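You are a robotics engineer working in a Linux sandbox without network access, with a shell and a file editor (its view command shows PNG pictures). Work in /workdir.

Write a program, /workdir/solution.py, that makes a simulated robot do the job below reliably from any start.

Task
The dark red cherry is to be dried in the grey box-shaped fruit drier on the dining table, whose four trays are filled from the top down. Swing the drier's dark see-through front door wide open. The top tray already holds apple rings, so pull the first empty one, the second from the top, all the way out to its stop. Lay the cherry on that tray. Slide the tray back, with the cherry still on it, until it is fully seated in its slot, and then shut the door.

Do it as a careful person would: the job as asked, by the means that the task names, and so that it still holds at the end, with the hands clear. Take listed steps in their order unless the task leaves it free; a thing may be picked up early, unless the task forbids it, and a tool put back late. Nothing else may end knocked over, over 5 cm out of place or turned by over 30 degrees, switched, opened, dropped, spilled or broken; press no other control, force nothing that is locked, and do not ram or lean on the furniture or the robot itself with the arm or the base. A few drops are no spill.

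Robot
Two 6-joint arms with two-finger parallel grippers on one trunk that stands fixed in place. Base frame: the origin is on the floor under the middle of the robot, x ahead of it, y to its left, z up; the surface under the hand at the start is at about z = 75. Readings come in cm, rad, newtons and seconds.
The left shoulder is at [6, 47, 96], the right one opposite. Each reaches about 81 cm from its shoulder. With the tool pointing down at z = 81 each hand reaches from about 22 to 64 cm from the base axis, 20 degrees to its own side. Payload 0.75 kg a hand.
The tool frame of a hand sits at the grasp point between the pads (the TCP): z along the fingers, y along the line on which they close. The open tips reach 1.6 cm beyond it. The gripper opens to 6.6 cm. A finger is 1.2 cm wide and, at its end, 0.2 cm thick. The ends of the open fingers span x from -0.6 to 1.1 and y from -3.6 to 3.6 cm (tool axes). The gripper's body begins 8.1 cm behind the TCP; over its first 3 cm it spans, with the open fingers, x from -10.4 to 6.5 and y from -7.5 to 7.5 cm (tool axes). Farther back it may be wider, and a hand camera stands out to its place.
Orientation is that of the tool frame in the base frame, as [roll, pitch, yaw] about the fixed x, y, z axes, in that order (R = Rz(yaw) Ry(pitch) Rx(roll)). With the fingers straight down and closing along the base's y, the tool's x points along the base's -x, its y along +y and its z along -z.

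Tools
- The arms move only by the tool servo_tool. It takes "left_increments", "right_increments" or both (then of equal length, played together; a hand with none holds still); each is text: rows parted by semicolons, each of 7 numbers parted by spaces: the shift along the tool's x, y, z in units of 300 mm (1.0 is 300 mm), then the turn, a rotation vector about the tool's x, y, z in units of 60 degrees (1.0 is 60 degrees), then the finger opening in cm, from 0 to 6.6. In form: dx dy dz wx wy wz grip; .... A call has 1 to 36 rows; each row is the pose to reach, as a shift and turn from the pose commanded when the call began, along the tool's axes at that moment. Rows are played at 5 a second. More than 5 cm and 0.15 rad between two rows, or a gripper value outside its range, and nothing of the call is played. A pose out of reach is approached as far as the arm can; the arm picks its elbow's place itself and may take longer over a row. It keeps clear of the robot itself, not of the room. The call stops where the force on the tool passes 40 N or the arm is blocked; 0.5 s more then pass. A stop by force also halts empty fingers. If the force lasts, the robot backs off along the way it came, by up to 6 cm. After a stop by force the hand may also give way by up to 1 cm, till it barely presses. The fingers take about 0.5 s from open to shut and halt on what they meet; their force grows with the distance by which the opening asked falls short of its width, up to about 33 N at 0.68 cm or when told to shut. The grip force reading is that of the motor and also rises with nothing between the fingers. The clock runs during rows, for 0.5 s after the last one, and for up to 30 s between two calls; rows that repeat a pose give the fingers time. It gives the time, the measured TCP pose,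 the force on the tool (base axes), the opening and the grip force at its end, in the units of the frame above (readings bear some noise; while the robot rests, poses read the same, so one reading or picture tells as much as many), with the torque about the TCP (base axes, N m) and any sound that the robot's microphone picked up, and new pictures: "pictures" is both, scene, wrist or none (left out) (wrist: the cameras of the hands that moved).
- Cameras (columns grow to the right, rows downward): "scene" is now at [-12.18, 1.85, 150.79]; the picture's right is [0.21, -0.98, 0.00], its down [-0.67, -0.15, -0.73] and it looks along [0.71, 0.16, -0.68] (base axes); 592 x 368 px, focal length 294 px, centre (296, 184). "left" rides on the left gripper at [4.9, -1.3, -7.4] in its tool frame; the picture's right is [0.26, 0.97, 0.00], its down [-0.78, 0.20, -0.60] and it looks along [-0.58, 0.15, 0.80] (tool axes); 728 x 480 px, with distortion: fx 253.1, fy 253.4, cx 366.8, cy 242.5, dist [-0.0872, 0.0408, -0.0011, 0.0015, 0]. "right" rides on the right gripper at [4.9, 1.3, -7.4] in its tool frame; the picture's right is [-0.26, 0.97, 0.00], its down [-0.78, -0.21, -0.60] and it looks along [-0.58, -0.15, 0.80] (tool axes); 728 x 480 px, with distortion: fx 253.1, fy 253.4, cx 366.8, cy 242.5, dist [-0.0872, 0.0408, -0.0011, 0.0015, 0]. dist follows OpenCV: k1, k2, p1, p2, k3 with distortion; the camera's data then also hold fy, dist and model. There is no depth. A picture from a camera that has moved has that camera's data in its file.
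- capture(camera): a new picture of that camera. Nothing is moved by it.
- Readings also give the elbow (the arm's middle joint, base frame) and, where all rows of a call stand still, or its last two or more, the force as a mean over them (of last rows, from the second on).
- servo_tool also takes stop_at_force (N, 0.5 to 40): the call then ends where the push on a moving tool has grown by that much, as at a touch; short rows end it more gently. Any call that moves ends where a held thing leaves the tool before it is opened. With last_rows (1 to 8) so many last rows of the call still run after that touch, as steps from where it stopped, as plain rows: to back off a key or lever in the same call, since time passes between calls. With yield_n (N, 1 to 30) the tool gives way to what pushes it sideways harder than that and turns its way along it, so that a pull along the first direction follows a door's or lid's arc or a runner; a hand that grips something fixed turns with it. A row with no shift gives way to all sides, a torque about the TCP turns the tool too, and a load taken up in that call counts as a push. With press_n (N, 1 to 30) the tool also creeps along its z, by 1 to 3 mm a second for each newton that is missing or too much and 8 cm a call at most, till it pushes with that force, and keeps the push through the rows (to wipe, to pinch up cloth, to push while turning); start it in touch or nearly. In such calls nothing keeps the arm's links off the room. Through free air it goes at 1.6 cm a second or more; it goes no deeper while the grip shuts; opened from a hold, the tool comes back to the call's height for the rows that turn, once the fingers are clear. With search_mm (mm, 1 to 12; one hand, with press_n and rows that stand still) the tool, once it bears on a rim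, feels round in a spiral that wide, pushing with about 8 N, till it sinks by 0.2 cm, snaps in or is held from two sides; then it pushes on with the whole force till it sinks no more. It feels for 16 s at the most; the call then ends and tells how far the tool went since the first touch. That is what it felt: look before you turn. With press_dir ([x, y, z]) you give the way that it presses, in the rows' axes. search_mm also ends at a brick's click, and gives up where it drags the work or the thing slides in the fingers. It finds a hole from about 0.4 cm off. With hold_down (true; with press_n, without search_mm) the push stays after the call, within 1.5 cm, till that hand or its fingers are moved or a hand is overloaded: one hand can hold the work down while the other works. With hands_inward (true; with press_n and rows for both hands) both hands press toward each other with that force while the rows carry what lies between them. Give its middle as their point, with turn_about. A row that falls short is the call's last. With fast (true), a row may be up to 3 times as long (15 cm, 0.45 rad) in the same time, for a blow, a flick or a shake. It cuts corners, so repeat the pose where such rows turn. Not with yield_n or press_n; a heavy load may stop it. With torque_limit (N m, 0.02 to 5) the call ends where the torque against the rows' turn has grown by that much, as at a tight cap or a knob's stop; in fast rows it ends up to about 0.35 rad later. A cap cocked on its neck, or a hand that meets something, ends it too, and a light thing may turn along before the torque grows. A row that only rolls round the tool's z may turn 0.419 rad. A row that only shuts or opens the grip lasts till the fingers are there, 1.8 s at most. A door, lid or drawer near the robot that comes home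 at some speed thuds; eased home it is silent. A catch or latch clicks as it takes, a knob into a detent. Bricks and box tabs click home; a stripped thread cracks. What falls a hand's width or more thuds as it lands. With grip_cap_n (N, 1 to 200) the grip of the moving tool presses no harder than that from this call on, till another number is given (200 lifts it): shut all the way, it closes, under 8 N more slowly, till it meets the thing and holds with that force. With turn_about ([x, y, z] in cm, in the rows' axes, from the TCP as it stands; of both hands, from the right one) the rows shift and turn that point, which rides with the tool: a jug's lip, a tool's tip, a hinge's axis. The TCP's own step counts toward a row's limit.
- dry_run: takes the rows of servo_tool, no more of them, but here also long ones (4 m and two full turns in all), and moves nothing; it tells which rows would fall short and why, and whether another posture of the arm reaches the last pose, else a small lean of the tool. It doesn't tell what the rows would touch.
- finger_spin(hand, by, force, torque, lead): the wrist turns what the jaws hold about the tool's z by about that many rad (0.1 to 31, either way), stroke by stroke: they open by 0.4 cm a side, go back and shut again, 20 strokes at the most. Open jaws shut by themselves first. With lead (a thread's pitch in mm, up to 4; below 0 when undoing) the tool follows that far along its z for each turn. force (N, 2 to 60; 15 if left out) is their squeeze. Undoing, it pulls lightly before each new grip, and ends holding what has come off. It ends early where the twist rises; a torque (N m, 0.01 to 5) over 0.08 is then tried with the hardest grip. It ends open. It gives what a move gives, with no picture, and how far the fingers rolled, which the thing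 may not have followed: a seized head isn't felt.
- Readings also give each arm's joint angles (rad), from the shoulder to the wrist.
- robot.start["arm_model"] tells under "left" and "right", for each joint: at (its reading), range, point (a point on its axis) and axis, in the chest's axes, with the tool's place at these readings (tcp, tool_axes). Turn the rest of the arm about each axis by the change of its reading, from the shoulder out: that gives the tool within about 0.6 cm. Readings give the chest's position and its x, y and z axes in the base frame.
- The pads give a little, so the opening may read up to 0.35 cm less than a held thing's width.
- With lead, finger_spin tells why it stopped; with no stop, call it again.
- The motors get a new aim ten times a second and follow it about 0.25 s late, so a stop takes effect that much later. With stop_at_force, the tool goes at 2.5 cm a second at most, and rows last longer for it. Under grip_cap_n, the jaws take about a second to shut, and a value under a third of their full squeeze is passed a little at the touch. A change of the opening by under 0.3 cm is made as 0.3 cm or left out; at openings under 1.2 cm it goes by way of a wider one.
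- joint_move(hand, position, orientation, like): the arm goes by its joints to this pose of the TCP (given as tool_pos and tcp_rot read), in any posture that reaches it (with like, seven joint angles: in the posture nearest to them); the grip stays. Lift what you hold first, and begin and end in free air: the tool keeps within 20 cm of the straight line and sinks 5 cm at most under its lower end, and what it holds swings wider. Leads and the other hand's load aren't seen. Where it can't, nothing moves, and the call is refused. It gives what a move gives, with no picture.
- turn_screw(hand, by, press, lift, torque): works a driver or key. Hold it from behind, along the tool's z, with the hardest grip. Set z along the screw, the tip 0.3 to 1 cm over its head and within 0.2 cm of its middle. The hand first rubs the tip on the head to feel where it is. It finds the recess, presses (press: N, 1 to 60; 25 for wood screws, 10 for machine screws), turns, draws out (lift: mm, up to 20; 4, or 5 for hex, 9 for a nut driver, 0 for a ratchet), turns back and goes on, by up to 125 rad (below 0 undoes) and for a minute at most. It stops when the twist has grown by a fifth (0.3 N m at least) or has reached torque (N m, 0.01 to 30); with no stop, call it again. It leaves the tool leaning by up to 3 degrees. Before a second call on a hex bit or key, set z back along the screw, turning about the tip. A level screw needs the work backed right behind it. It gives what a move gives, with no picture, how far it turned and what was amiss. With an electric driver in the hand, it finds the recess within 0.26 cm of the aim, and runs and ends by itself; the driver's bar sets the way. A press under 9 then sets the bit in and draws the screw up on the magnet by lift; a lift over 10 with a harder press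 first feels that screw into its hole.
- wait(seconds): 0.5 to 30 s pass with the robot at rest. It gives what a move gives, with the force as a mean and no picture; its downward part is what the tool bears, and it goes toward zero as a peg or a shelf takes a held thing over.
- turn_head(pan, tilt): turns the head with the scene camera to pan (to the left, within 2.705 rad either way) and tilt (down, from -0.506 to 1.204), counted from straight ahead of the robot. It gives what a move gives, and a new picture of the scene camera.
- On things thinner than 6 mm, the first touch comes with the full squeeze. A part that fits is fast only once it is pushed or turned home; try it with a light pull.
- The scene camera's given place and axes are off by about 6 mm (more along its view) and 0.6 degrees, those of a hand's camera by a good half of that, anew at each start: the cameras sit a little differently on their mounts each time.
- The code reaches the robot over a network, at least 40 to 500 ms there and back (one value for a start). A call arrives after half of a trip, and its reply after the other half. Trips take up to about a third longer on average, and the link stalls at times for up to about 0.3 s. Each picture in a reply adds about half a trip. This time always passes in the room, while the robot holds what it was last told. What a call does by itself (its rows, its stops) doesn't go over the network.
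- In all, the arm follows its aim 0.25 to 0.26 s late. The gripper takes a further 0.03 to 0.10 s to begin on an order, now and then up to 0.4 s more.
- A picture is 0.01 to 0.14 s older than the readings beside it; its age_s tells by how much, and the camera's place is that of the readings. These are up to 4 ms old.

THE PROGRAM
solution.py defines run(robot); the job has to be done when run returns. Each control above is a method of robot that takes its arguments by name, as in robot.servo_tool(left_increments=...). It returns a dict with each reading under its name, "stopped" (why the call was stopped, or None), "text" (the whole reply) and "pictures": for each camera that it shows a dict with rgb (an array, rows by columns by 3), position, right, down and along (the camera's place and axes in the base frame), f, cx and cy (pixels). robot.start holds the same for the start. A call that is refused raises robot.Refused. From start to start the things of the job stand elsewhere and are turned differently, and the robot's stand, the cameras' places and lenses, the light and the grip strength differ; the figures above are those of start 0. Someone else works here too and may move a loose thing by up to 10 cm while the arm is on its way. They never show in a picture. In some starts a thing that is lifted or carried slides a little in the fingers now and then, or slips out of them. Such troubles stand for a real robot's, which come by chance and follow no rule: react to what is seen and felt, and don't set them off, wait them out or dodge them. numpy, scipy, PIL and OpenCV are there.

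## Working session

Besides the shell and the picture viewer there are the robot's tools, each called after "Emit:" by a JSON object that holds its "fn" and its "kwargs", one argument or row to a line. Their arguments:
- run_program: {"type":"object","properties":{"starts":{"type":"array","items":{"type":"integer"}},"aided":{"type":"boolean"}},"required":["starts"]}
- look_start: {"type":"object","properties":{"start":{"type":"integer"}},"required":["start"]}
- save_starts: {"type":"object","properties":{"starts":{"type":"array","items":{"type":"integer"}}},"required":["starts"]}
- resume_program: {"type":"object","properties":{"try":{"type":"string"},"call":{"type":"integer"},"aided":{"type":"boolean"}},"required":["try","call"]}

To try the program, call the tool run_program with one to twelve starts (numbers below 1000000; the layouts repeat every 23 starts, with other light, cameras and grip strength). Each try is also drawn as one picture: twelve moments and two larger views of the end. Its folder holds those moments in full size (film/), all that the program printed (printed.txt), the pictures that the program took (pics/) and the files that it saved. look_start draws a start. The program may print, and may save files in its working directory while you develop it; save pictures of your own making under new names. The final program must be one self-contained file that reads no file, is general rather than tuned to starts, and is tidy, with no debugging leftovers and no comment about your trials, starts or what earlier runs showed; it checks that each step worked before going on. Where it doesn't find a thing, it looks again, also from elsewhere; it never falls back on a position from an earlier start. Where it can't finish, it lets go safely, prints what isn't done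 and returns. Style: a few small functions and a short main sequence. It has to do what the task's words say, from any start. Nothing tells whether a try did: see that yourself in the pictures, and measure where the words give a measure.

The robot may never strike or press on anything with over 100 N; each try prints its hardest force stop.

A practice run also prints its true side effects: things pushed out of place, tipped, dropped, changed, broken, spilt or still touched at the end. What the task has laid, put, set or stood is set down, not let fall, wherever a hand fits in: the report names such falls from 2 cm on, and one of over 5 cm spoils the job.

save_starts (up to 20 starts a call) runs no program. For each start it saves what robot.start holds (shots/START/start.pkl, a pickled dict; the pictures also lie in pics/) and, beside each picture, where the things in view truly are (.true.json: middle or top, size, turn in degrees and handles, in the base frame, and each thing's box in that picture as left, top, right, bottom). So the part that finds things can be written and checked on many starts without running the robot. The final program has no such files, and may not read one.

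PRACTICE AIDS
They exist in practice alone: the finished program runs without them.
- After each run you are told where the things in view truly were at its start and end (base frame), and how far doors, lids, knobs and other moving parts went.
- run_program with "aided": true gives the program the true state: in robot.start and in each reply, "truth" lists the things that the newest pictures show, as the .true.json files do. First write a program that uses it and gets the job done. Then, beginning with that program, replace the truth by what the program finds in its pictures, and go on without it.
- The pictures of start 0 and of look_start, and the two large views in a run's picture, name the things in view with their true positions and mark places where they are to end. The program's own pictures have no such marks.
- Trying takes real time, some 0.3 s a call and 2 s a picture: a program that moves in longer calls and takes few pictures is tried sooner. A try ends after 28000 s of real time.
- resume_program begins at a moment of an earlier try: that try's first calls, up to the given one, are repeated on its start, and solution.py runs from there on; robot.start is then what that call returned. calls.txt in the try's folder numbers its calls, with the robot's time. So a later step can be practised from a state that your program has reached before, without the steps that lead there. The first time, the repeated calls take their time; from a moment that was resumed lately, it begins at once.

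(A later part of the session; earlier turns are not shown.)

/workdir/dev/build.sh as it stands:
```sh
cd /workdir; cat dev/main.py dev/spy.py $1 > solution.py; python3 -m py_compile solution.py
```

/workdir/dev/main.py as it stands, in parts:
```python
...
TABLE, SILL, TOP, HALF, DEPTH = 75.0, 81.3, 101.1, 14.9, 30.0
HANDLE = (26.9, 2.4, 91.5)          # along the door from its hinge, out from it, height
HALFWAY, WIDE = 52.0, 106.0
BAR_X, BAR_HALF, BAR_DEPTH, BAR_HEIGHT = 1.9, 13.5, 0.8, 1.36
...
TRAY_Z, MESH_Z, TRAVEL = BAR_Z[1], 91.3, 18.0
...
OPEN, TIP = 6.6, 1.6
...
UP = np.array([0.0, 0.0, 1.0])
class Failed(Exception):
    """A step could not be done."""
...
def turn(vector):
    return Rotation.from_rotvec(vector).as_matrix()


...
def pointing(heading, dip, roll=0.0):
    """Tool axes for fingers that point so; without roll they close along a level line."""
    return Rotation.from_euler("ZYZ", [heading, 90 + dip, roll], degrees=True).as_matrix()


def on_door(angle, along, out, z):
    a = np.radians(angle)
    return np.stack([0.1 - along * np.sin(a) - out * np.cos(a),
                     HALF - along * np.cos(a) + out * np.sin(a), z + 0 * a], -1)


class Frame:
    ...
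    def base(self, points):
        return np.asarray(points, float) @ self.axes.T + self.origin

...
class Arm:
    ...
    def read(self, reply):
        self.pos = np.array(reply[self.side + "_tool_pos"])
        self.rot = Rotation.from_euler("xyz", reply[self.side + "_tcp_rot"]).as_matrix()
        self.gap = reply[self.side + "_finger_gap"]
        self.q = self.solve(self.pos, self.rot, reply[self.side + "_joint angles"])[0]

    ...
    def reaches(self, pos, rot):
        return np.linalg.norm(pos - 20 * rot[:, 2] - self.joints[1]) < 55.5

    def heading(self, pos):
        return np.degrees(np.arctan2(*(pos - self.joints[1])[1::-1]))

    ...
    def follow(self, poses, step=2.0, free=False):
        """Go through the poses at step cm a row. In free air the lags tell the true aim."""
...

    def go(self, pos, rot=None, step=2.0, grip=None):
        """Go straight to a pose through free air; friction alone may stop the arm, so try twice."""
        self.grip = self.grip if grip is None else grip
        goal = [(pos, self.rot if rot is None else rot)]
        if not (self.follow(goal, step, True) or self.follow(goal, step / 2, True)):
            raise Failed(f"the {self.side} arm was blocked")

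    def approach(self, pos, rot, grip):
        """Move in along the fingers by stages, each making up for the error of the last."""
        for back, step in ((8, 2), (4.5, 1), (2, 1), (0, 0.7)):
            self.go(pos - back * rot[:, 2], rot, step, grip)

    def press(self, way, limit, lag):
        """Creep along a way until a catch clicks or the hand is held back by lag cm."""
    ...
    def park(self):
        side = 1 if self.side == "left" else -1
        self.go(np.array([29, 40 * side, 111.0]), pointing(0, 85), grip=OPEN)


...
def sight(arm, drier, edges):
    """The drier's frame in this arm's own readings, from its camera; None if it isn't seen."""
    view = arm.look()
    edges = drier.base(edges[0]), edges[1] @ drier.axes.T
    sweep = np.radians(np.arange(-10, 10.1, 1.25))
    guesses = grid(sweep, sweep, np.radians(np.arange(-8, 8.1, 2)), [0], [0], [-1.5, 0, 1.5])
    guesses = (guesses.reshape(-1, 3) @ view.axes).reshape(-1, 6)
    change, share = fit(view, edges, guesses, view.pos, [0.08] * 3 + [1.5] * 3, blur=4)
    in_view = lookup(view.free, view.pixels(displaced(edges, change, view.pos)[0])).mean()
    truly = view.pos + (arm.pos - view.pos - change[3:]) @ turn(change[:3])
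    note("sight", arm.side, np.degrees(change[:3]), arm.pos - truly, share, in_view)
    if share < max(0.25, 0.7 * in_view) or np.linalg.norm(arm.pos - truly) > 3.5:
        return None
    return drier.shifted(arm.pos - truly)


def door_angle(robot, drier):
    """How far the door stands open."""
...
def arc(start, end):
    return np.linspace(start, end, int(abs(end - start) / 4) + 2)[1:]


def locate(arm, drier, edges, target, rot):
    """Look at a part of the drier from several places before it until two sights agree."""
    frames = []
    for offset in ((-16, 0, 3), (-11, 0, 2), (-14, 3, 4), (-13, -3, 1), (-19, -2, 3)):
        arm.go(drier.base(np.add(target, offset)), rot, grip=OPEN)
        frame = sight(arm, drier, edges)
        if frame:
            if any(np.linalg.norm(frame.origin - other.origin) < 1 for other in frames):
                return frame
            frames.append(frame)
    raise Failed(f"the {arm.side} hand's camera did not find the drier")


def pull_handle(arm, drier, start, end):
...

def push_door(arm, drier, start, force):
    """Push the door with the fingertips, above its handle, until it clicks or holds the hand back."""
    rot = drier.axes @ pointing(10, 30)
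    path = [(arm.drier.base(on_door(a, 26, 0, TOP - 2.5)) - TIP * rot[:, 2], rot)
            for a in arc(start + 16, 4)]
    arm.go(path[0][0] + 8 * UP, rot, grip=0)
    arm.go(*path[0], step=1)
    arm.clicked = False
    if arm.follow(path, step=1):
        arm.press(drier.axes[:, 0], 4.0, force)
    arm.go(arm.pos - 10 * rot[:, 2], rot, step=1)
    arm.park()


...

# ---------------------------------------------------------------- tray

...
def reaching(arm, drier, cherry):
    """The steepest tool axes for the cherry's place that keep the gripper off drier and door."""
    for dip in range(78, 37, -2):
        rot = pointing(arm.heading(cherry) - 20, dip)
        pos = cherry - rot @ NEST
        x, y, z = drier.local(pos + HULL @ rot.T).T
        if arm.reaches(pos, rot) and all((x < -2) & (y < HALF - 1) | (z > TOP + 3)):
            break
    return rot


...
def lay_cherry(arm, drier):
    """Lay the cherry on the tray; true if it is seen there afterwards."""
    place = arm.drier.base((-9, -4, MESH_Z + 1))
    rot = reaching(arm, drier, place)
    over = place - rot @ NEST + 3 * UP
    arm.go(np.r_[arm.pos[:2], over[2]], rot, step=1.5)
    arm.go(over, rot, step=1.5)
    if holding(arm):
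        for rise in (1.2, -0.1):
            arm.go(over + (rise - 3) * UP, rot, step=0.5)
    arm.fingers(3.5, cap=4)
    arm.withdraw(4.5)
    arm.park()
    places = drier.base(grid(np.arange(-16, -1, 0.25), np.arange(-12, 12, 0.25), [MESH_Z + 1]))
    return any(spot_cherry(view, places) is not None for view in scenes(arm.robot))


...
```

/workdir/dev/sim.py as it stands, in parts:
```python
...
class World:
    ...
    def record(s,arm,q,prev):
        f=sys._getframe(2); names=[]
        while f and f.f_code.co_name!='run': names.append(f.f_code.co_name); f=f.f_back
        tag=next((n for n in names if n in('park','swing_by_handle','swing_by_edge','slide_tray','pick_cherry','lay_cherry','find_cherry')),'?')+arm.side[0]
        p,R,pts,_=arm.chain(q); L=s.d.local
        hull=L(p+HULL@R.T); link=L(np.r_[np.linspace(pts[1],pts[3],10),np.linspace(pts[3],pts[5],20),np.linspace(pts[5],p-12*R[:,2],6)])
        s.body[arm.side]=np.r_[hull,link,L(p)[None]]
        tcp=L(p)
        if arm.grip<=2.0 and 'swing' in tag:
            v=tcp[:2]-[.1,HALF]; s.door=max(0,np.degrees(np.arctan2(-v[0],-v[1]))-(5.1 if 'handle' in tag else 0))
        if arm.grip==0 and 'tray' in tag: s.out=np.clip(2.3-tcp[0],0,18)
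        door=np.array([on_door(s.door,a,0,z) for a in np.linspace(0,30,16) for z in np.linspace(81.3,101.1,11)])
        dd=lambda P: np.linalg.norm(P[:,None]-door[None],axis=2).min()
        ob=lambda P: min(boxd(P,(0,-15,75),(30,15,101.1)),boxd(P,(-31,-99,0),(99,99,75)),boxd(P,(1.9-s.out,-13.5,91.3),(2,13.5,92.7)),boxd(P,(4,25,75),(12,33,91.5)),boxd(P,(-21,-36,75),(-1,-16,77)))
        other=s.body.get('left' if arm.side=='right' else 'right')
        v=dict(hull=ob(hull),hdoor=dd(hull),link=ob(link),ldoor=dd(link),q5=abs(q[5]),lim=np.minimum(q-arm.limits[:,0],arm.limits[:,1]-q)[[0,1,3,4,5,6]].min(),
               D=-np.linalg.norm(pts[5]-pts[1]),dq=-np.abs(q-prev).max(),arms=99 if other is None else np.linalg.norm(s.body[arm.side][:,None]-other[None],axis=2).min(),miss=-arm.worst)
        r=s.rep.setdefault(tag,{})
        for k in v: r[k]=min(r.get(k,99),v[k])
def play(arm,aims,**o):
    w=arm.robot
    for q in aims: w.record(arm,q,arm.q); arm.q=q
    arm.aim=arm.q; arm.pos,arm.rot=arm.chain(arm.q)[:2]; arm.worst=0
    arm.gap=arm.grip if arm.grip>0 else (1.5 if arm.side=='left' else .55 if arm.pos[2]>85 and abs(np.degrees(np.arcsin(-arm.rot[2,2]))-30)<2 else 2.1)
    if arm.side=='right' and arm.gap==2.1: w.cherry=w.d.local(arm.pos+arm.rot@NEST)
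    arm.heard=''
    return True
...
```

```bash
cd /workdir; cat > dev/ed.py <<'E'
s=open('/workdir/dev/main.py').read()
def rep(a,b):
    global s
    assert s.count(a)==1,(s.count(a),a)
    s=s.replace(a,b)
def between(a,b,new):
    global s
    i=s.index(a); j=s.index(b,i) if b else len(s)
    s=s[:i]+new+s[j:]
def save(): open('/workdir/dev/main.py','w').write(s)
E
python3 - <<'E'
import sys; sys.path.insert(0,'dev')
from ed import *
rep("HALFWAY, WIDE = 52.0, 106.0","HALFWAY, WIDE = 55.0, 106.0")
rep("< 55.5","< 54.5")
between("    def go(self","    def approach(",'''    def go(self, pos, rot=None, step=2.0, grip=None):
        """Go straight to a pose through free air; after a stop by friction, go on while it gains."""
        self.grip = self.grip if grip is None else grip
        goal = [(pos, self.rot if rot is None else rot)]
        for attempt in range(6):
            before = self.pos
            if self.follow(goal, step, True):
                return
            if attempt and np.linalg.norm(self.pos - before) < 1:
                break
        raise Failed(f"the {self.side} arm was blocked")

''')
rep("sweep = np.radians(np.arange(-10, 10.1, 1.25))","sweep = np.radians(np.arange(-12.5, 12.6, 1.25))")
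rep("[0], [0], [-1.5, 0, 1.5])","[0], [0], np.arange(-3, 4, 1.5))")
rep("[0.08] * 3 + [1.5] * 3","[0.08] * 3 + [2.0] * 3")
rep("np.linalg.norm(arm.pos - truly) > 3.5","np.linalg.norm(arm.pos - truly) > 6")
rep("((-16, 0, 3), (-11, 0, 2), (-14, 3, 4), (-13, -3, 1), (-19, -2, 3))","((-18, 0, 3), (-15, 2, 3), (-17, 4, 5), (-16, -2, 1), (-21, -2, 4))")
between("def push_door(","# ---------------------------------------------------------------- tray",'''def beside_edge(arm, drier, angle):
    """The pose with the fingertips just under the door's top edge, as upright as the arm can."""
    pos = drier.base(on_door(angle, 23, 0, TOP - 2.2))
    lean = turn(UP * np.radians(arm.heading(pos))) @ (0, -1, 0)
    for tilt in np.radians(np.arange(0, 40, 1.0)):
        rot = turn(lean * tilt) @ drier.axes @ pointing(90 - angle, 90)
        if arm.reaches(pos + 3 * UP, rot):
            break
    return pos, rot


def sweep_door(arm, drier, start, end):
    """Dip the shut fingers behind the door's top edge and push it along."""
    way = np.sign(end - start)
    path = [beside_edge(arm, drier, a) for a in arc(start - 18 * way, end - 5 * way)]
    arm.go(path[0][0] + 7 * UP, path[0][1], grip=0)
    arm.follow(path, step=1)
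    arm.go(*beside_edge(arm, drier, door_side(drier, arm.pos) - 4 * way), step=1)
    arm.go(arm.pos + 7 * UP)
    arm.park()


def push_door(arm, drier, start, lag):
    """Push the door with the fingertips, above its handle, till it clicks or holds the hand back."""
    rot = drier.axes @ pointing(20, 20)
    path = [(arm.drier.base(on_door(a, 26, 0, TOP - 2.5)) - TIP * rot[:, 2], rot)
            for a in arc(start + 16, 4)]
    arm.go(path[0][0] - 8 * rot[:, 2] + 3 * UP, rot, grip=0)
    arm.go(*path[0])
    arm.clicked = False
    if arm.follow(path, step=1):
        arm.press(drier.axes[:, 0], 4.5, lag)
    arm.go(arm.pos - 10 * rot[:, 2], rot, step=1)
    arm.park()


def open_door(left, right, drier):
    goal = WIDE
    for _ in range(6):
        angle = door_angle(left.robot, drier)
        if angle > WIDE - 4:
            return
        if angle < HALFWAY - 10:
            pull_handle(right, drier, angle if angle > 5 else 0, HALFWAY)
        else:
            goal += WIDE - angle if angle > WIDE - 12 else 0
            sweep_door(left, drier, angle, goal)
    raise Failed("the door did not open")


def shut_door(left, right, drier):
    pushes = 0
    for _ in range(7):
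        angle = door_angle(left.robot, drier)
        if angle < 5 and pushes and (right.clicked or pushes > 2):
            return
        if angle > HALFWAY - 8:
            sweep_door(left, drier, angle, HALFWAY - 20)
        else:
            pushes += 1
            push_door(right, drier, max(angle, 0), 0.5 + 0.3 * min(pushes, 3))
    raise Failed("the door did not shut")


''')
rep('''    arm.go(*beside_edge(arm, drier, door_side(drier, arm.pos) - 4 * way), step=1)
''','')
save()
E
grep -n "^def " dev/main.py | sed -n '24,50p' | tr '\n' ' '; python3 - <<'E'
import re
s=open('/workdir/dev/sim.py').read()
s=s.replace("('park','swing_by_handle','swing_by_edge',","('park','pull_handle','sweep_door','push_door',")
s=s.replace("""        if arm.grip<=2.0 and 'swing' in tag:
            v=tcp[:2]-[.1,HALF]; s.door=max(0,np.degrees(np.arctan2(-v[0],-v[1]))-(5.1 if 'handle' in tag else 0))
""","""        v=tcp[:2]-[.1,HALF]; a=np.degrees(np.arctan2(-v[0],-v[1]))
        if arm.grip==0 and 'handle' in tag: s.door=max(0,a-5.1)
        if 'sweep' in tag and tcp[2]<100 and abs(a-s.door)<5: s.door=a+5*np.sign(s.door-a)
        if 'push' in tag and tcp[2]<100 and abs(a-s.door)<4:
            s.door=a-4
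            if s.door<4: s.door=0; arm.clicked=True
""")
s=s.replace("""arm.gap=arm.grip if arm.grip>0 else (1.5""","""arm.gap=arm.grip if arm.grip>0 else 0 if arm.pos[2]>97.5 else (1.5""")
open('/workdir/dev/sim.py','w').write(s)
E
python3 dev/sim.py 3 4 20 9
```

```text
459:def spot_cherry(view, places): 472:def measure_cherry(view, centre): 493:def arc(start, end): 497:def locate(arm, drier, edges, target, rot): 510:def pull_handle(arm, drier, start, end): 524:def beside_edge(arm, drier, angle): 535:def sweep_door(arm, drier, start, end): 545:def push_door(arm, drier, start, lag): 559:def open_door(left, right, drier): 573:def shut_door(left, right, drier): 589:def slide_tray(arm, drier, start, end): 612:def move_tray(arm, drier, goal): 625:def reaching(arm, drier, cherry): 636:def table_views(arm, drier): 644:def find_cherry(arm, drier): 653:def watch_cherry(arm, cherry): 661:def close_in(arm, drier, cherry): 684:def holding(arm): 688:def waiting(arm, drier, height): 695:def pick_cherry(arm, drier): 712:def lay_cherry(arm, drier): 729:def load_tray(left, right, drier): 740:def let_go(left, right, drier): 751:def run(robot): Done: the cherry is on the second tray, and tray and door are shut.
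(3,) {} [63.  8.  0.] [-26.3 -18.8  76. ]
   parkl             hull=18.46 hdoor=12.80 link=25.11 ldoor=17.41 q5= 0.85 lim= 0.52 D=55.10 dq= 0.08 arms=23.39 miss= 0.00
   parkr             hull= 9.49 hdoor=16.32 link=15.69 ldoor=22.51 q5= 0.49 lim= 0.47 D=53.57 dq= 0.15 arms=32.81 miss= 0.00
   pull_handler      hull= 7.36 hdoor= 5.20 link=12.53 ldoor= 9.28 q5= 0.61 lim= 0.32 D=56.21 dq= 0.15 arms=24.41 miss= 0.00
   sweep_doorl       hull=12.67 hdoor= 3.35 link=20.73 ldoor= 8.22 q5= 0.91 lim= 0.56 D=56.18 dq= 0.09 arms=36.72 miss= 0.00
   pick_cherryr      hull= 7.84 hdoor=32.06 link=13.65 ldoor=41.30 q5= 0.38 lim= 0.58 D=44.66 dq= 0.13 arms=40.92 miss= 0.00
   slide_trayl       hull= 1.91 hdoor= 4.46 link= 8.59 ldoor= 8.11 q5= 0.38 lim= 0.44 D=51.73 dq= 0.09 arms= 9.28 miss= 0.00
   lay_cherryr       hull= 0.94 hdoor=18.75 link= 7.92 ldoor=27.39 q5= 0.37 lim= 0.41 D=56.49 dq= 0.12 arms=32.03 miss= 0.00
   push_doorr        hull= 9.35 hdoor= 7.70 link=13.50 ldoor=10.77 q5= 0.42 lim= 0.54 D=53.02 dq= 0.08 arms=27.15 miss= 0.00
Done: the cherry is on the second tray, and tray and door are shut.
(4,) {} [58. -2.  0.] [-8. -8. 76.]
   parkl             hull=16.82 hdoor=11.26 link=24.30 ldoor=17.20 q5= 1.01 lim= 0.47 D=56.13 dq= 0.10 arms=22.38 miss= 0.00
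   parkr             hull=13.14 hdoor=16.13 link=19.35 ldoor=22.33 q5= 0.42 lim= 0.54 D=52.88 dq= 0.28 arms=37.78 miss= 0.00
   pull_handler      hull= 7.36 hdoor= 5.20 link=12.53 ldoor= 9.28 q5= 0.48 lim= 0.62 D=45.31 dq= 0.23 arms=33.09 miss= 0.00
   sweep_doorl       hull=11.55 hdoor= 3.00 link=20.39 ldoor= 7.38 q5= 0.76 lim= 0.56 D=57.18 dq= 0.09 arms=27.12 miss= 0.00
   pick_cherryr      hull= 2.21 hdoor=18.78 link=12.57 ldoor=27.11 q5= 0.24 lim= 0.42 D=50.01 dq= 0.09 arms=42.22 miss= 0.00
   slide_trayl       hull= 1.91 hdoor= 4.46 link= 8.59 ldoor= 5.00 q5= 0.55 lim= 0.33 D=54.86 dq= 0.09 arms= 8.97 miss= 0.00
   lay_cherryr       hull= 4.56 hdoor=15.57 link=11.40 ldoor=23.98 q5= 0.27 lim= 0.60 D=55.08 dq= 0.20 arms=36.71 miss= 0.00
   push_doorr        hull= 9.35 hdoor= 7.70 link=13.50 ldoor=10.77 q5= 0.38 lim= 0.61 D=42.80 dq= 0.12 arms=36.22 miss= 0.00
Done: the cherry is on the second tray, and tray and door are shut.
(20,) {} [53.  8.  0.] [-29.  -8.  76.]
   parkl             hull=17.23 hdoor=11.97 link=23.77 ldoor=17.53 q5= 1.11 lim= 0.54 D=55.03 dq= 0.11 arms=23.16 miss= 0.00
   parkr             hull=10.86 hdoor=15.92 link=17.56 ldoor=22.15 q5= 0.66 lim= 0.46 D=53.89 dq= 0.14 arms=30.22 miss= 0.00
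   pull_handler      hull= 7.36 hdoor= 5.20 link=12.53 ldoor= 9.28 q5= 0.68 lim= 0.41 D=54.14 dq= 0.14 arms=24.81 miss= 0.00
   sweep_doorl       hull=11.10 hdoor= 4.96 link=18.98 ldoor= 9.93 q5= 1.24 lim= 0.55 D=56.23 dq= 0.11 arms=33.38 miss= 0.00
   pick_cherryr      hull= 7.89 hdoor=21.55 link=13.65 ldoor=32.11 q5= 0.29 lim= 0.54 D=47.20 dq= 0.12 arms=29.68 miss= 0.00
   slide_trayl       hull= 1.91 hdoor= 4.46 link= 8.59 ldoor= 8.57 q5= 0.57 lim= 0.56 D=44.14 dq= 0.08 arms= 9.24 miss= 0.00
   lay_cherryr       hull= 2.59 hdoor=18.02 link=10.13 ldoor=26.22 q5= 0.31 lim= 0.55 D=55.05 dq= 0.10 arms=28.96 miss= 0.00
   push_doorr        hull= 9.35 hdoor= 7.70 link=13.50 ldoor=10.77 q5= 0.56 lim= 0.59 D=47.23 dq= 0.09 arms=27.38 miss= 0.00
Done: the cherry is on the second tray, and tray and door are shut.
(9,) {} [53. -2.  0.] [-27.7 -13.7  76. ]
   parkl             hull=16.31 hdoor=10.66 link=23.85 ldoor=17.23 q5= 1.06 lim= 0.54 D=55.02 dq= 0.09 arms=23.11 miss= 0.00
   parkr             hull=11.55 hdoor=15.86 link=18.27 ldoor=22.08 q5= 0.52 lim= 0.54 D=54.19 dq= 0.23 arms=36.28 miss= 0.00
   pull_handler      hull= 7.36 hdoor= 5.20 link=12.53 ldoor= 9.28 q5= 0.56 lim= 0.62 D=44.28 dq= 0.19 arms=33.88 miss= 0.00
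   sweep_doorl       hull=10.94 hdoor= 3.83 link=19.86 ldoor= 7.82 q5= 0.82 lim= 0.55 D=56.15 dq= 0.09 arms=26.05 miss= 0.00
   pick_cherryr      hull= 7.89 hdoor=27.03 link=13.65 ldoor=37.01 q5= 0.22 lim= 0.58 D=40.56 dq= 0.28 arms=45.01 miss= 0.00
   slide_trayl       hull= 1.91 hdoor= 4.46 link= 8.59 ldoor= 5.89 q5= 0.62 lim= 0.44 D=51.70 dq= 0.09 arms= 9.35 miss= 0.00
   lay_cherryr       hull= 4.83 hdoor=14.37 link=11.99 ldoor=22.84 q5= 0.25 lim= 0.62 D=55.37 dq= 0.36 arms=34.99 miss= 0.00
   push_doorr        hull= 9.35 hdoor= 7.70 link=13.50 ldoor=10.77 q5= 0.47 lim= 0.61 D=40.58 dq= 0.11 arms=36.21 miss= 0.00
```

```bash
cd /workdir; python3 - <<'E'
import sys; sys.path.insert(0,'dev')
from ed import *
rep("< 54.5","< 55")
rep("range(78, 37, -2)","range(78, 43, -2)")
rep('''    place = arm.drier.base((-9, -4, MESH_Z + 1))
    rot = reaching(arm, drier, place)
''','''    for place in arm.drier.base(np.linspace((-8, -2, MESH_Z + 1), (-11.5, -7.5, MESH_Z + 1), 5)):
        rot = reaching(arm, drier, place)
        if -rot[2, 2] > np.sin(np.radians(49)):
            break
''')
save()
E
python3 dev/sim.py 3 4 20 | grep lay; sh dev/build.sh
cat > dev/rs.py <<'E'
"""one-line summaries of runs from their logs"""
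import sys,re,numpy as np
for run in sys.argv[1:]:
    log=open(f'{run}/log.txt').read()
    g=lambda p: re.findall(p,log)
    f=lambda v: ','.join('%.1f'%float(x) for x in v.split())
    print(run.split('/')[-1],'drier',[ (f(a).split(',',3)[3],b) for a,b in g(r'# drier \[(.*?)\] (\S+)')])
    for side in('right','left'): print('   sight',side[0],' '.join(f'[{f(a)}]{float(b)/float(c):.2f}' for a,b,c in g(r'# sight %s \[.*?\] \[(.*?)\] (\S+) (\S+)'%side)))
    print('   door',' '.join(f'{a}({b})' for a,b in g(r'# door (\S+) (\S+)')),'| tray',' '.join(re.sub(r'np.float64\((-?\d+\.\d)\d*\)',r'\1',a).replace(' ','') for a in g(r'# tray_out (\[.*?\])')),' '.join(f'{a}/{b}' for a,b in g(r'# tray (\S+) (\S+)')))
    print('   spot',' '.join(g(r'# spot \[.*?\] (\S+)')),'| stages',' '.join(f'{a}:{b}' for a,b in g(r'# cherry (\d) (\S+)')),'| stops',[(n,t.split('<')[0],w[:22]) for n,t,w in g(r'\[(\d+)\] (\S+) .*STOP .*?hand\): (.*)')], 'thud' if 'thud' in log else '')
    T=g(r'\[(\d+)\] (\S*) .*\n(?:        T [^c].*\n)*        T cherry \[(.*?)\]')
    if T: print('   cherry',' '.join(f'{n}:{t.split("<")[-2][:4] if "<" in t else t[:4]}[{c.replace(" ","")}]' for n,t,c in T if 'lay' in t or 'tray' in t and 'pick' not in t or 'door' in t)[-330:])
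E
```

```text
   lay_cherryr       hull= 3.72 hdoor=21.77 link= 9.74 ldoor=30.33 q5= 0.39 lim= 0.52 D=55.24 dq= 0.10 arms=33.19 miss= 0.00
   lay_cherryr       hull= 3.92 hdoor=13.85 link=11.03 ldoor=22.32 q5= 0.27 lim= 0.56 D=55.73 dq= 0.16 arms=35.47 miss= 0.00
   lay_cherryr       hull= 2.59 hdoor=17.41 link=10.13 ldoor=25.60 q5= 0.31 lim= 0.53 D=55.60 dq= 0.11 arms=28.49 miss= 0.00
```

Emit:
{"fn": "run_program", "kwargs": {
  "starts": [3,5,9,12,13,16],
  "aided": true
}}

```text
start 3: the program ran to its end; ended at 299 s after 106 calls; force stops 0; side effects: none; picture: runs/014_start3/film.png
truly, at the start (base frame, cm): fruit drier door middle [63.3, 7.8, 91.2], turned to 0.2 degrees (shut 0.0, open 110.0); cherry middle [36.7, -10.8, 76.0], turned -55.0 degrees; raclette cheese slice middle [52.0, -18.0, 77.7], turned -48.0 degrees; raclette cheese slice middle [52.0, -18.0, 77.1], turned -62.0 degrees; raclette cheese slice middle [52.0, -18.0, 76.5], turned -76.0 degrees; raclette cheese slice middle [52.0, -18.0, 75.9], turned -90.0 degrees; cheese plate middle [52.0, -18.0, 75.9], turned -90.0 degrees
truly, at the end (base frame, cm): fruit drier door middle [63.3, 7.8, 91.2], turned to 0.0 degrees (shut 0.0, open 110.0); fruit drier upper tray middle [76.1, 8.0, 91.2], slid to 0.0 (shut 0.0, open 18.0); fruit drier upper tray top [77.9, 8.0, 91.3], turned 90.0 degrees; bread roll middle [49.0, -35.5, 77.3]; fork middle [51.0, -44.5, 75.1], turned -90.0 degrees; fork middle [52.0, 40.5, 75.1], turned -90.0 degrees
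truly, parts that move: fruit drier door turns from 0 (shut) to 110 (open) degrees: 0.2 at the start, -0 to 106 on the way, 0 at the end; fruit drier heat dial turns from 0 (shut) to 200 (open) degrees: 0 at the start, 0 to 0 on the way, 0 at the end; pepper mill head turns from 0 (shut) to 360 (open) degrees: -0 at the start, -0 to -0 on the way, -0 at the end; fruit drier upper tray slides from 0 (shut) to 180 (open) mm: 0.4 at the start, -0 to 180 on the way, 0 at the end; fruit drier top tray slides from 0 (shut) to 180 (open) mm: 0.5 at the start, 0.5 to 0.5 on the way, 0.5 at the end; fruit drier lower tray slides from 0 (shut) to 180 (open) mm: 0.2 at the start, 0.2 to 0.2 on the way, 0.2 at the end; fruit drier bottom tray slides from 0 (shut) to 180 (open) mm: 0 at the start, 0 to 0 on the way, 0 at the end
Done: the cherry is on the second tray, and tray and door are shut.

start 5: the program ran to its end; ended at 203 s after 83 calls; force stops 2, the hardest at 41 N; side effects: drier tray4 was changed; picture: runs/014_start5/film.png
truly, at the start (base frame, cm): fruit drier door middle [53.3, 7.8, 91.2], turned to 0.2 degrees (shut 0.0, open 110.0); cherry middle [38.4, -2.2, 76.0], turned 15.0 degrees; raclette cheese slice middle [42.0, -18.0, 77.7], turned -48.0 degrees; raclette cheese slice middle [42.0, -18.0, 77.1], turned -62.0 degrees; raclette cheese slice middle [42.0, -18.0, 76.5], turned -76.0 degrees; raclette cheese slice middle [42.0, -18.0, 75.9], turned -90.0 degrees; cheese plate middle [42.0, -18.0, 75.9], turned -90.0 degrees; fruit drier heat dial middle [51.9, -1.0, 78.2], turned to 0.0 degrees (shut 0.0, open 200.0); bread roll middle [39.0, -35.5, 77.3]
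truly, at the end (base frame, cm): fruit drier door middle [38.6, 27.2, 91.2], turned to 106.5 degrees (shut 0.0, open 110.0); fruit drier upper tray middle [53.9, 8.1, 91.2], slid to 12.17 (shut 0.0, open 18.0); cherry middle [30.5, -10.4, 76.0], turned 15.0 degrees; fruit drier upper tray top [55.7, 8.1, 91.3], turned 90.0 degrees; bread roll middle [39.0, -35.5, 77.3]; fork middle [41.0, -44.5, 75.1], turned -90.0 degrees; bread roll middle [50.0, -35.5, 77.3]; dinner plate middle [41.0, -60.0, 75.9], turned -90.0 degrees; raclette cheese slice middle [42.0, -18.0, 77.7], turned -48.0 degrees; wine glass middle [61.0, 37.0, 83.2], turned -90.0 degrees; raclette cheese slice middle [42.0, -18.0, 77.1], turned -62.0 degrees; raclette cheese slice middle [42.0, -18.0, 76.5], turned -76.0 degrees; raclette cheese slice middle [42.0, -18.0, 75.9], turned -90.0 degrees; cheese plate middle [42.0, -18.0, 75.9], turned -90.0 degrees
truly, parts that move: fruit drier door turns from 0 (shut) to 110 (open) degrees: 0.2 at the start, -0 to 106.5 on the way, 106.5 at the end; fruit drier heat dial turns from 0 (shut) to 200 (open) degrees: 0 at the start, 0 to 0 on the way, 0 at the end; pepper mill head turns from 0 (shut) to 360 (open) degrees: -0 at the start, -0 to -0 on the way, -0 at the end; fruit drier upper tray slides from 0 (shut) to 180 (open) mm: 0.4 at the start, -0 to 180 on the way, 121.7 at the end; fruit drier top tray slides from 0 (shut) to 180 (open) mm: 0.5 at the start, -0 to 18.4 on the way, 18.4 at the end; fruit drier lower tray slides from 0 (shut) to 180 (open) mm: 0.2 at the start, 0.2 to 0.2 on the way, 0.2 at the end; fruit drier bottom tray slides from 0 (shut) to 180 (open) mm: 0 at the start, 0 to 0 on the way, 0 at the end
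Not done: lay the cherry on the pulled-out tray, slide the tray back, shut the door; the left arm was blocked.

start 9: the program ran to its end; ended at 302 s after 104 calls; force stops 1, the hardest at 40 N; side effects: none; picture: runs/014_start9/film.png
truly, at the start (base frame, cm): fruit drier door middle [53.3, -2.2, 91.2], turned to 0.2 degrees (shut 0.0, open 110.0); cherry middle [25.3, -15.7, 76.0], turned -98.0 degrees; raclette cheese slice middle [42.0, -28.0, 77.7], turned -48.0 degrees; raclette cheese slice middle [42.0, -28.0, 77.1], turned -62.0 degrees; raclette cheese slice middle [42.0, -28.0, 76.5], turned -76.0 degrees; raclette cheese slice middle [42.0, -28.0, 75.9], turned -90.0 degrees; cheese plate middle [42.0, -28.0, 75.9], turned -90.0 degrees; fruit drier heat dial middle [52.0, -11.0, 78.2], turned to 0.0 degrees (shut 0.0, open 200.0); bread roll middle [39.0, -45.5, 77.3]; pepper mill head middle [68.0, -32.0, 88.3], turned to -0.0 degrees (shut 0.0, open 360.0); bread roll middle [50.0, -45.5, 77.3]; pepper mill middle [68.0, -32.0, 80.6], turned -90.0 degrees
truly, at the end (base frame, cm): fruit drier door middle [53.3, -2.1, 91.2], turned to 0.0 degrees (shut 0.0, open 110.0); fruit drier upper tray middle [66.2, -2.0, 91.2], slid to 0.0 (shut 0.0, open 18.0); fruit drier upper tray top [68.0, -2.0, 91.3], turned 90.0 degrees; bread roll middle [39.0, -45.5, 77.3]; raclette cheese slice middle [42.0, -28.0, 77.7], turned -48.0 degrees; raclette cheese slice middle [42.0, -28.0, 77.1], turned -62.0 degrees; raclette cheese slice middle [42.0, -28.0, 76.5], turned -76.0 degrees; raclette cheese slice middle [42.0, -28.0, 75.9], turned -90.0 degrees; cheese plate middle [42.0, -28.0, 75.9], turned -90.0 degrees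; fork middle [42.0, 30.5, 75.1], turned -90.0 degrees; bread roll middle [50.0, -45.5, 77.3]; fork middle [41.0, -54.5, 75.1], turned -90.0 degrees; wine glass middle [61.0, 27.0, 83.2], turned -90.0 degrees
truly, parts that move: fruit drier door turns from 0 (shut) to 110 (open) degrees: 0.2 at the start, -0 to 105.1 on the way, 0 at the end; fruit drier heat dial turns from 0 (shut) to 200 (open) degrees: 0 at the start, 0 to 0 on the way, 0 at the end; pepper mill head turns from 0 (shut) to 360 (open) degrees: -0 at the start, -0 to -0 on the way, -0 at the end; fruit drier upper tray slides from 0 (shut) to 180 (open) mm: 0.4 at the start, -0 to 180 on the way, 0 at the end; fruit drier top tray slides from 0 (shut) to 180 (open) mm: 0.5 at the start, 0.5 to 0.5 on the way, 0.5 at the end; fruit drier lower tray slides from 0 (shut) to 180 (open) mm: 0.2 at the start, 0.2 to 0.2 on the way, 0.2 at the end; fruit drier bottom tray slides from 0 (shut) to 180 (open) mm: 0 at the start, 0 to 0 on the way, 0 at the end
Done: the cherry is on the second tray, and tray and door are shut.

start 12: the program ran to its end; ended at 295 s after 107 calls; force stops 1, the hardest at 40 N; side effects: none; picture: runs/014_start12/film.png
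truly, at the start (base frame, cm): fruit drier door middle [58.3, 2.8, 91.2], turned to 0.2 degrees (shut 0.0, open 110.0); raclette cheese slice middle [47.0, -23.0, 77.7], turned -48.0 degrees; raclette cheese slice middle [47.0, -23.0, 77.1], turned -62.0 degrees; raclette cheese slice middle [47.0, -23.0, 76.5], turned -76.0 degrees; raclette cheese slice middle [47.0, -23.0, 75.9], turned -90.0 degrees; cheese plate middle [47.0, -23.0, 75.9], turned -90.0 degrees; bread roll middle [44.0, -40.5, 77.3]; fruit drier heat dial middle [57.0, -6.0, 78.2], turned to 0.0 degrees (shut 0.0, open 200.0)
truly, at the end (base frame, cm): fruit drier door middle [58.2, 2.9, 91.2], turned to 0.0 degrees (shut 0.0, open 110.0); fruit drier upper tray middle [71.1, 3.0, 91.2], slid to 0.0 (shut 0.0, open 18.0); fruit drier upper tray top [72.9, 3.0, 91.3], turned 90.0 degrees; bread roll middle [44.0, -40.5, 77.3]; fork middle [47.0, 35.5, 75.1], turned -90.0 degrees; raclette cheese slice middle [47.0, -23.0, 77.7], turned -48.0 degrees; fork middle [46.0, -49.5, 75.1], turned -90.0 degrees; raclette cheese slice middle [47.0, -23.0, 77.1], turned -62.0 degrees; raclette cheese slice middle [47.0, -23.0, 76.5], turned -76.0 degrees; bread roll middle [55.0, -40.5, 77.3]; raclette cheese slice middle [47.0, -23.0, 75.9], turned -90.0 degrees; cheese plate middle [47.0, -23.0, 75.9], turned -90.0 degrees
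truly, parts that move: fruit drier door turns from 0 (shut) to 110 (open) degrees: 0.2 at the start, 0 to 106.6 on the way, 0 at the end; fruit drier heat dial turns from 0 (shut) to 200 (open) degrees: 0 at the start, 0 to 0 on the way, 0 at the end; pepper mill head turns from 0 (shut) to 360 (open) degrees: -0 at the start, -0 to -0 on the way, -0 at the end; fruit drier upper tray slides from 0 (shut) to 180 (open) mm: 0.4 at the start, -0 to 180 on the way, 0 at the end; fruit drier top tray slides from 0 (shut) to 180 (open) mm: 0.5 at the start, -0 to 0.5 on the way, 0 at the end; fruit drier lower tray slides from 0 (shut) to 180 (open) mm: 0.2 at the start, 0.2 to 0.2 on the way, 0.2 at the end; fruit drier bottom tray slides from 0 (shut) to 180 (open) mm: 0 at the start, 0 to 0 on the way, 0 at the end
Done: the cherry is on the second tray, and tray and door are shut.

start 13: the program ran to its end; ended at 268 s after 106 calls; force stops 1, the hardest at 40 N; side effects: none; picture: runs/014_start13/film.png
truly, at the start (base frame, cm): fruit drier door middle [53.3, 7.8, 91.2], turned to 0.2 degrees (shut 0.0, open 110.0); cherry middle [27.5, -10.0, 76.0], turned 124.0 degrees; raclette cheese slice middle [42.0, -18.0, 77.7], turned -48.0 degrees; raclette cheese slice middle [42.0, -18.0, 77.1], turned -62.0 degrees; raclette cheese slice middle [42.0, -18.0, 76.5], turned -76.0 degrees; raclette cheese slice middle [42.0, -18.0, 75.9], turned -90.0 degrees; cheese plate middle [42.0, -18.0, 75.9], turned -90.0 degrees; fruit drier heat dial middle [51.9, -1.0, 78.2], turned to 0.0 degrees (shut 0.0, open 200.0); bread roll middle [39.0, -35.5, 77.3]
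truly, at the end (base frame, cm): fruit drier door middle [53.3, 7.8, 91.2], turned to 0.0 degrees (shut 0.0, open 110.0); fruit drier upper tray middle [66.2, 8.0, 91.2], slid to 0.0 (shut 0.0, open 18.0); fruit drier upper tray top [68.0, 8.0, 91.3], turned 90.0 degrees; bread roll middle [39.0, -35.5, 77.3]; fork middle [42.0, 40.5, 75.1], turned -90.0 degrees; fork middle [41.0, -44.5, 75.1], turned -90.0 degrees; bread roll middle [50.0, -35.5, 77.3]; wine glass middle [61.0, 37.0, 83.2], turned -90.0 degrees; dinner plate middle [41.0, -60.0, 75.9], turned -90.0 degrees; raclette cheese slice middle [42.0, -18.0, 77.7], turned -48.0 degrees; raclette cheese slice middle [42.0, -18.0, 77.1], turned -62.0 degrees; raclette cheese slice middle [42.0, -18.0, 76.5], turned -76.0 degrees; raclette cheese slice middle [42.0, -18.0, 75.9], turned -90.0 degrees; cheese plate middle [42.0, -18.0, 75.9], turned -90.0 degrees
truly, parts that move: fruit drier door turns from 0 (shut) to 110 (open) degrees: 0.2 at the start, 0 to 106.7 on the way, 0 at the end; fruit drier heat dial turns from 0 (shut) to 200 (open) degrees: 0 at the start, 0 to 0 on the way, 0 at the end; pepper mill head turns from 0 (shut) to 360 (open) degrees: -0 at the start, -0 to -0 on the way, -0 at the end; fruit drier upper tray slides from 0 (shut) to 180 (open) mm: 0.4 at the start, -0 to 180 on the way, 0 at the end; fruit drier top tray slides from 0 (shut) to 180 (open) mm: 0.5 at the start, -0 to 0.5 on the way, 0 at the end; fruit drier lower tray slides from 0 (shut) to 180 (open) mm: 0.2 at the start, 0.2 to 0.2 on the way, 0.2 at the end; fruit drier bottom tray slides from 0 (shut) to 180 (open) mm: 0 at the start, 0 to 0 on the way, 0 at the end
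Done: the cherry is on the second tray, and tray and door are shut.

start 16: the program ran to its end; ended at 229 s after 85 calls; force stops 2, the hardest at 44 N; side effects: none; picture: runs/014_start16/film.png
truly, at the start (base frame, cm): fruit drier door middle [53.3, -2.2, 91.2], turned to 0.2 degrees (shut 0.0, open 110.0); cherry middle [42.9, -3.2, 76.0], turned -39.0 degrees; raclette cheese slice middle [42.0, -28.0, 77.7], turned -48.0 degrees; raclette cheese slice middle [42.0, -28.0, 77.1], turned -62.0 degrees; raclette cheese slice middle [42.0, -28.0, 76.5], turned -76.0 degrees; raclette cheese slice middle [42.0, -28.0, 75.9], turned -90.0 degrees; cheese plate middle [42.0, -28.0, 75.9], turned -90.0 degrees; fruit drier heat dial middle [51.9, -11.0, 78.2], turned to 0.0 degrees (shut 0.0, open 200.0); fork middle [42.0, 30.5, 75.1], turned -90.0 degrees; bread roll middle [39.0, -45.5, 77.3]
truly, at the end (base frame, cm): fruit drier door middle [38.8, 18.0, 91.2], turned to 110.0 degrees (shut 0.0, open 110.0); fruit drier upper tray middle [55.4, -1.9, 91.2], slid to 10.69 (shut 0.0, open 18.0); cherry middle [28.5, -17.3, 76.0], turned -34.0 degrees; fruit drier upper tray top [57.2, -1.9, 91.3], turned 90.0 degrees; bread roll middle [39.0, -45.5, 77.3]; raclette cheese slice middle [42.0, -28.0, 77.7], turned -48.0 degrees; raclette cheese slice middle [42.0, -28.0, 77.1], turned -62.0 degrees; raclette cheese slice middle [42.0, -28.0, 76.5], turned -76.0 degrees; raclette cheese slice middle [42.0, -28.0, 75.9], turned -90.0 degrees; cheese plate middle [42.0, -28.0, 75.9], turned -90.0 degrees; bread roll middle [50.0, -45.5, 77.3]; fork middle [42.0, 30.5, 75.1], turned -90.0 degrees; fork middle [41.0, -54.5,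 75.1], turned -90.0 degrees; wine glass middle [61.0, 27.0, 83.2], turned -90.0 degrees
truly, parts that move: fruit drier door turns from 0 (shut) to 110 (open) degrees: 0.2 at the start, -0 to 110 on the way, 110 at the end; fruit drier heat dial turns from 0 (shut) to 200 (open) degrees: 0 at the start, 0 to 0 on the way, 0 at the end; pepper mill head turns from 0 (shut) to 360 (open) degrees: -0 at the start, -0 to -0 on the way, -0 at the end; fruit drier upper tray slides from 0 (shut) to 180 (open) mm: 0.4 at the start, -0 to 180 on the way, 106.9 at the end; fruit drier top tray slides from 0 (shut) to 180 (open) mm: 0.5 at the start, -0 to 0.5 on the way, 0.3 at the end; fruit drier lower tray slides from 0 (shut) to 180 (open) mm: 0.2 at the start, 0.2 to 0.2 on the way, 0.2 at the end; fruit drier bottom tray slides from 0 (shut) to 180 (open) mm: 0 at the start, 0 to 0 on the way, 0 at the end
Not done: lay the cherry on the pulled-out tray, slide the tray back, shut the door; the left arm was blocked.
```

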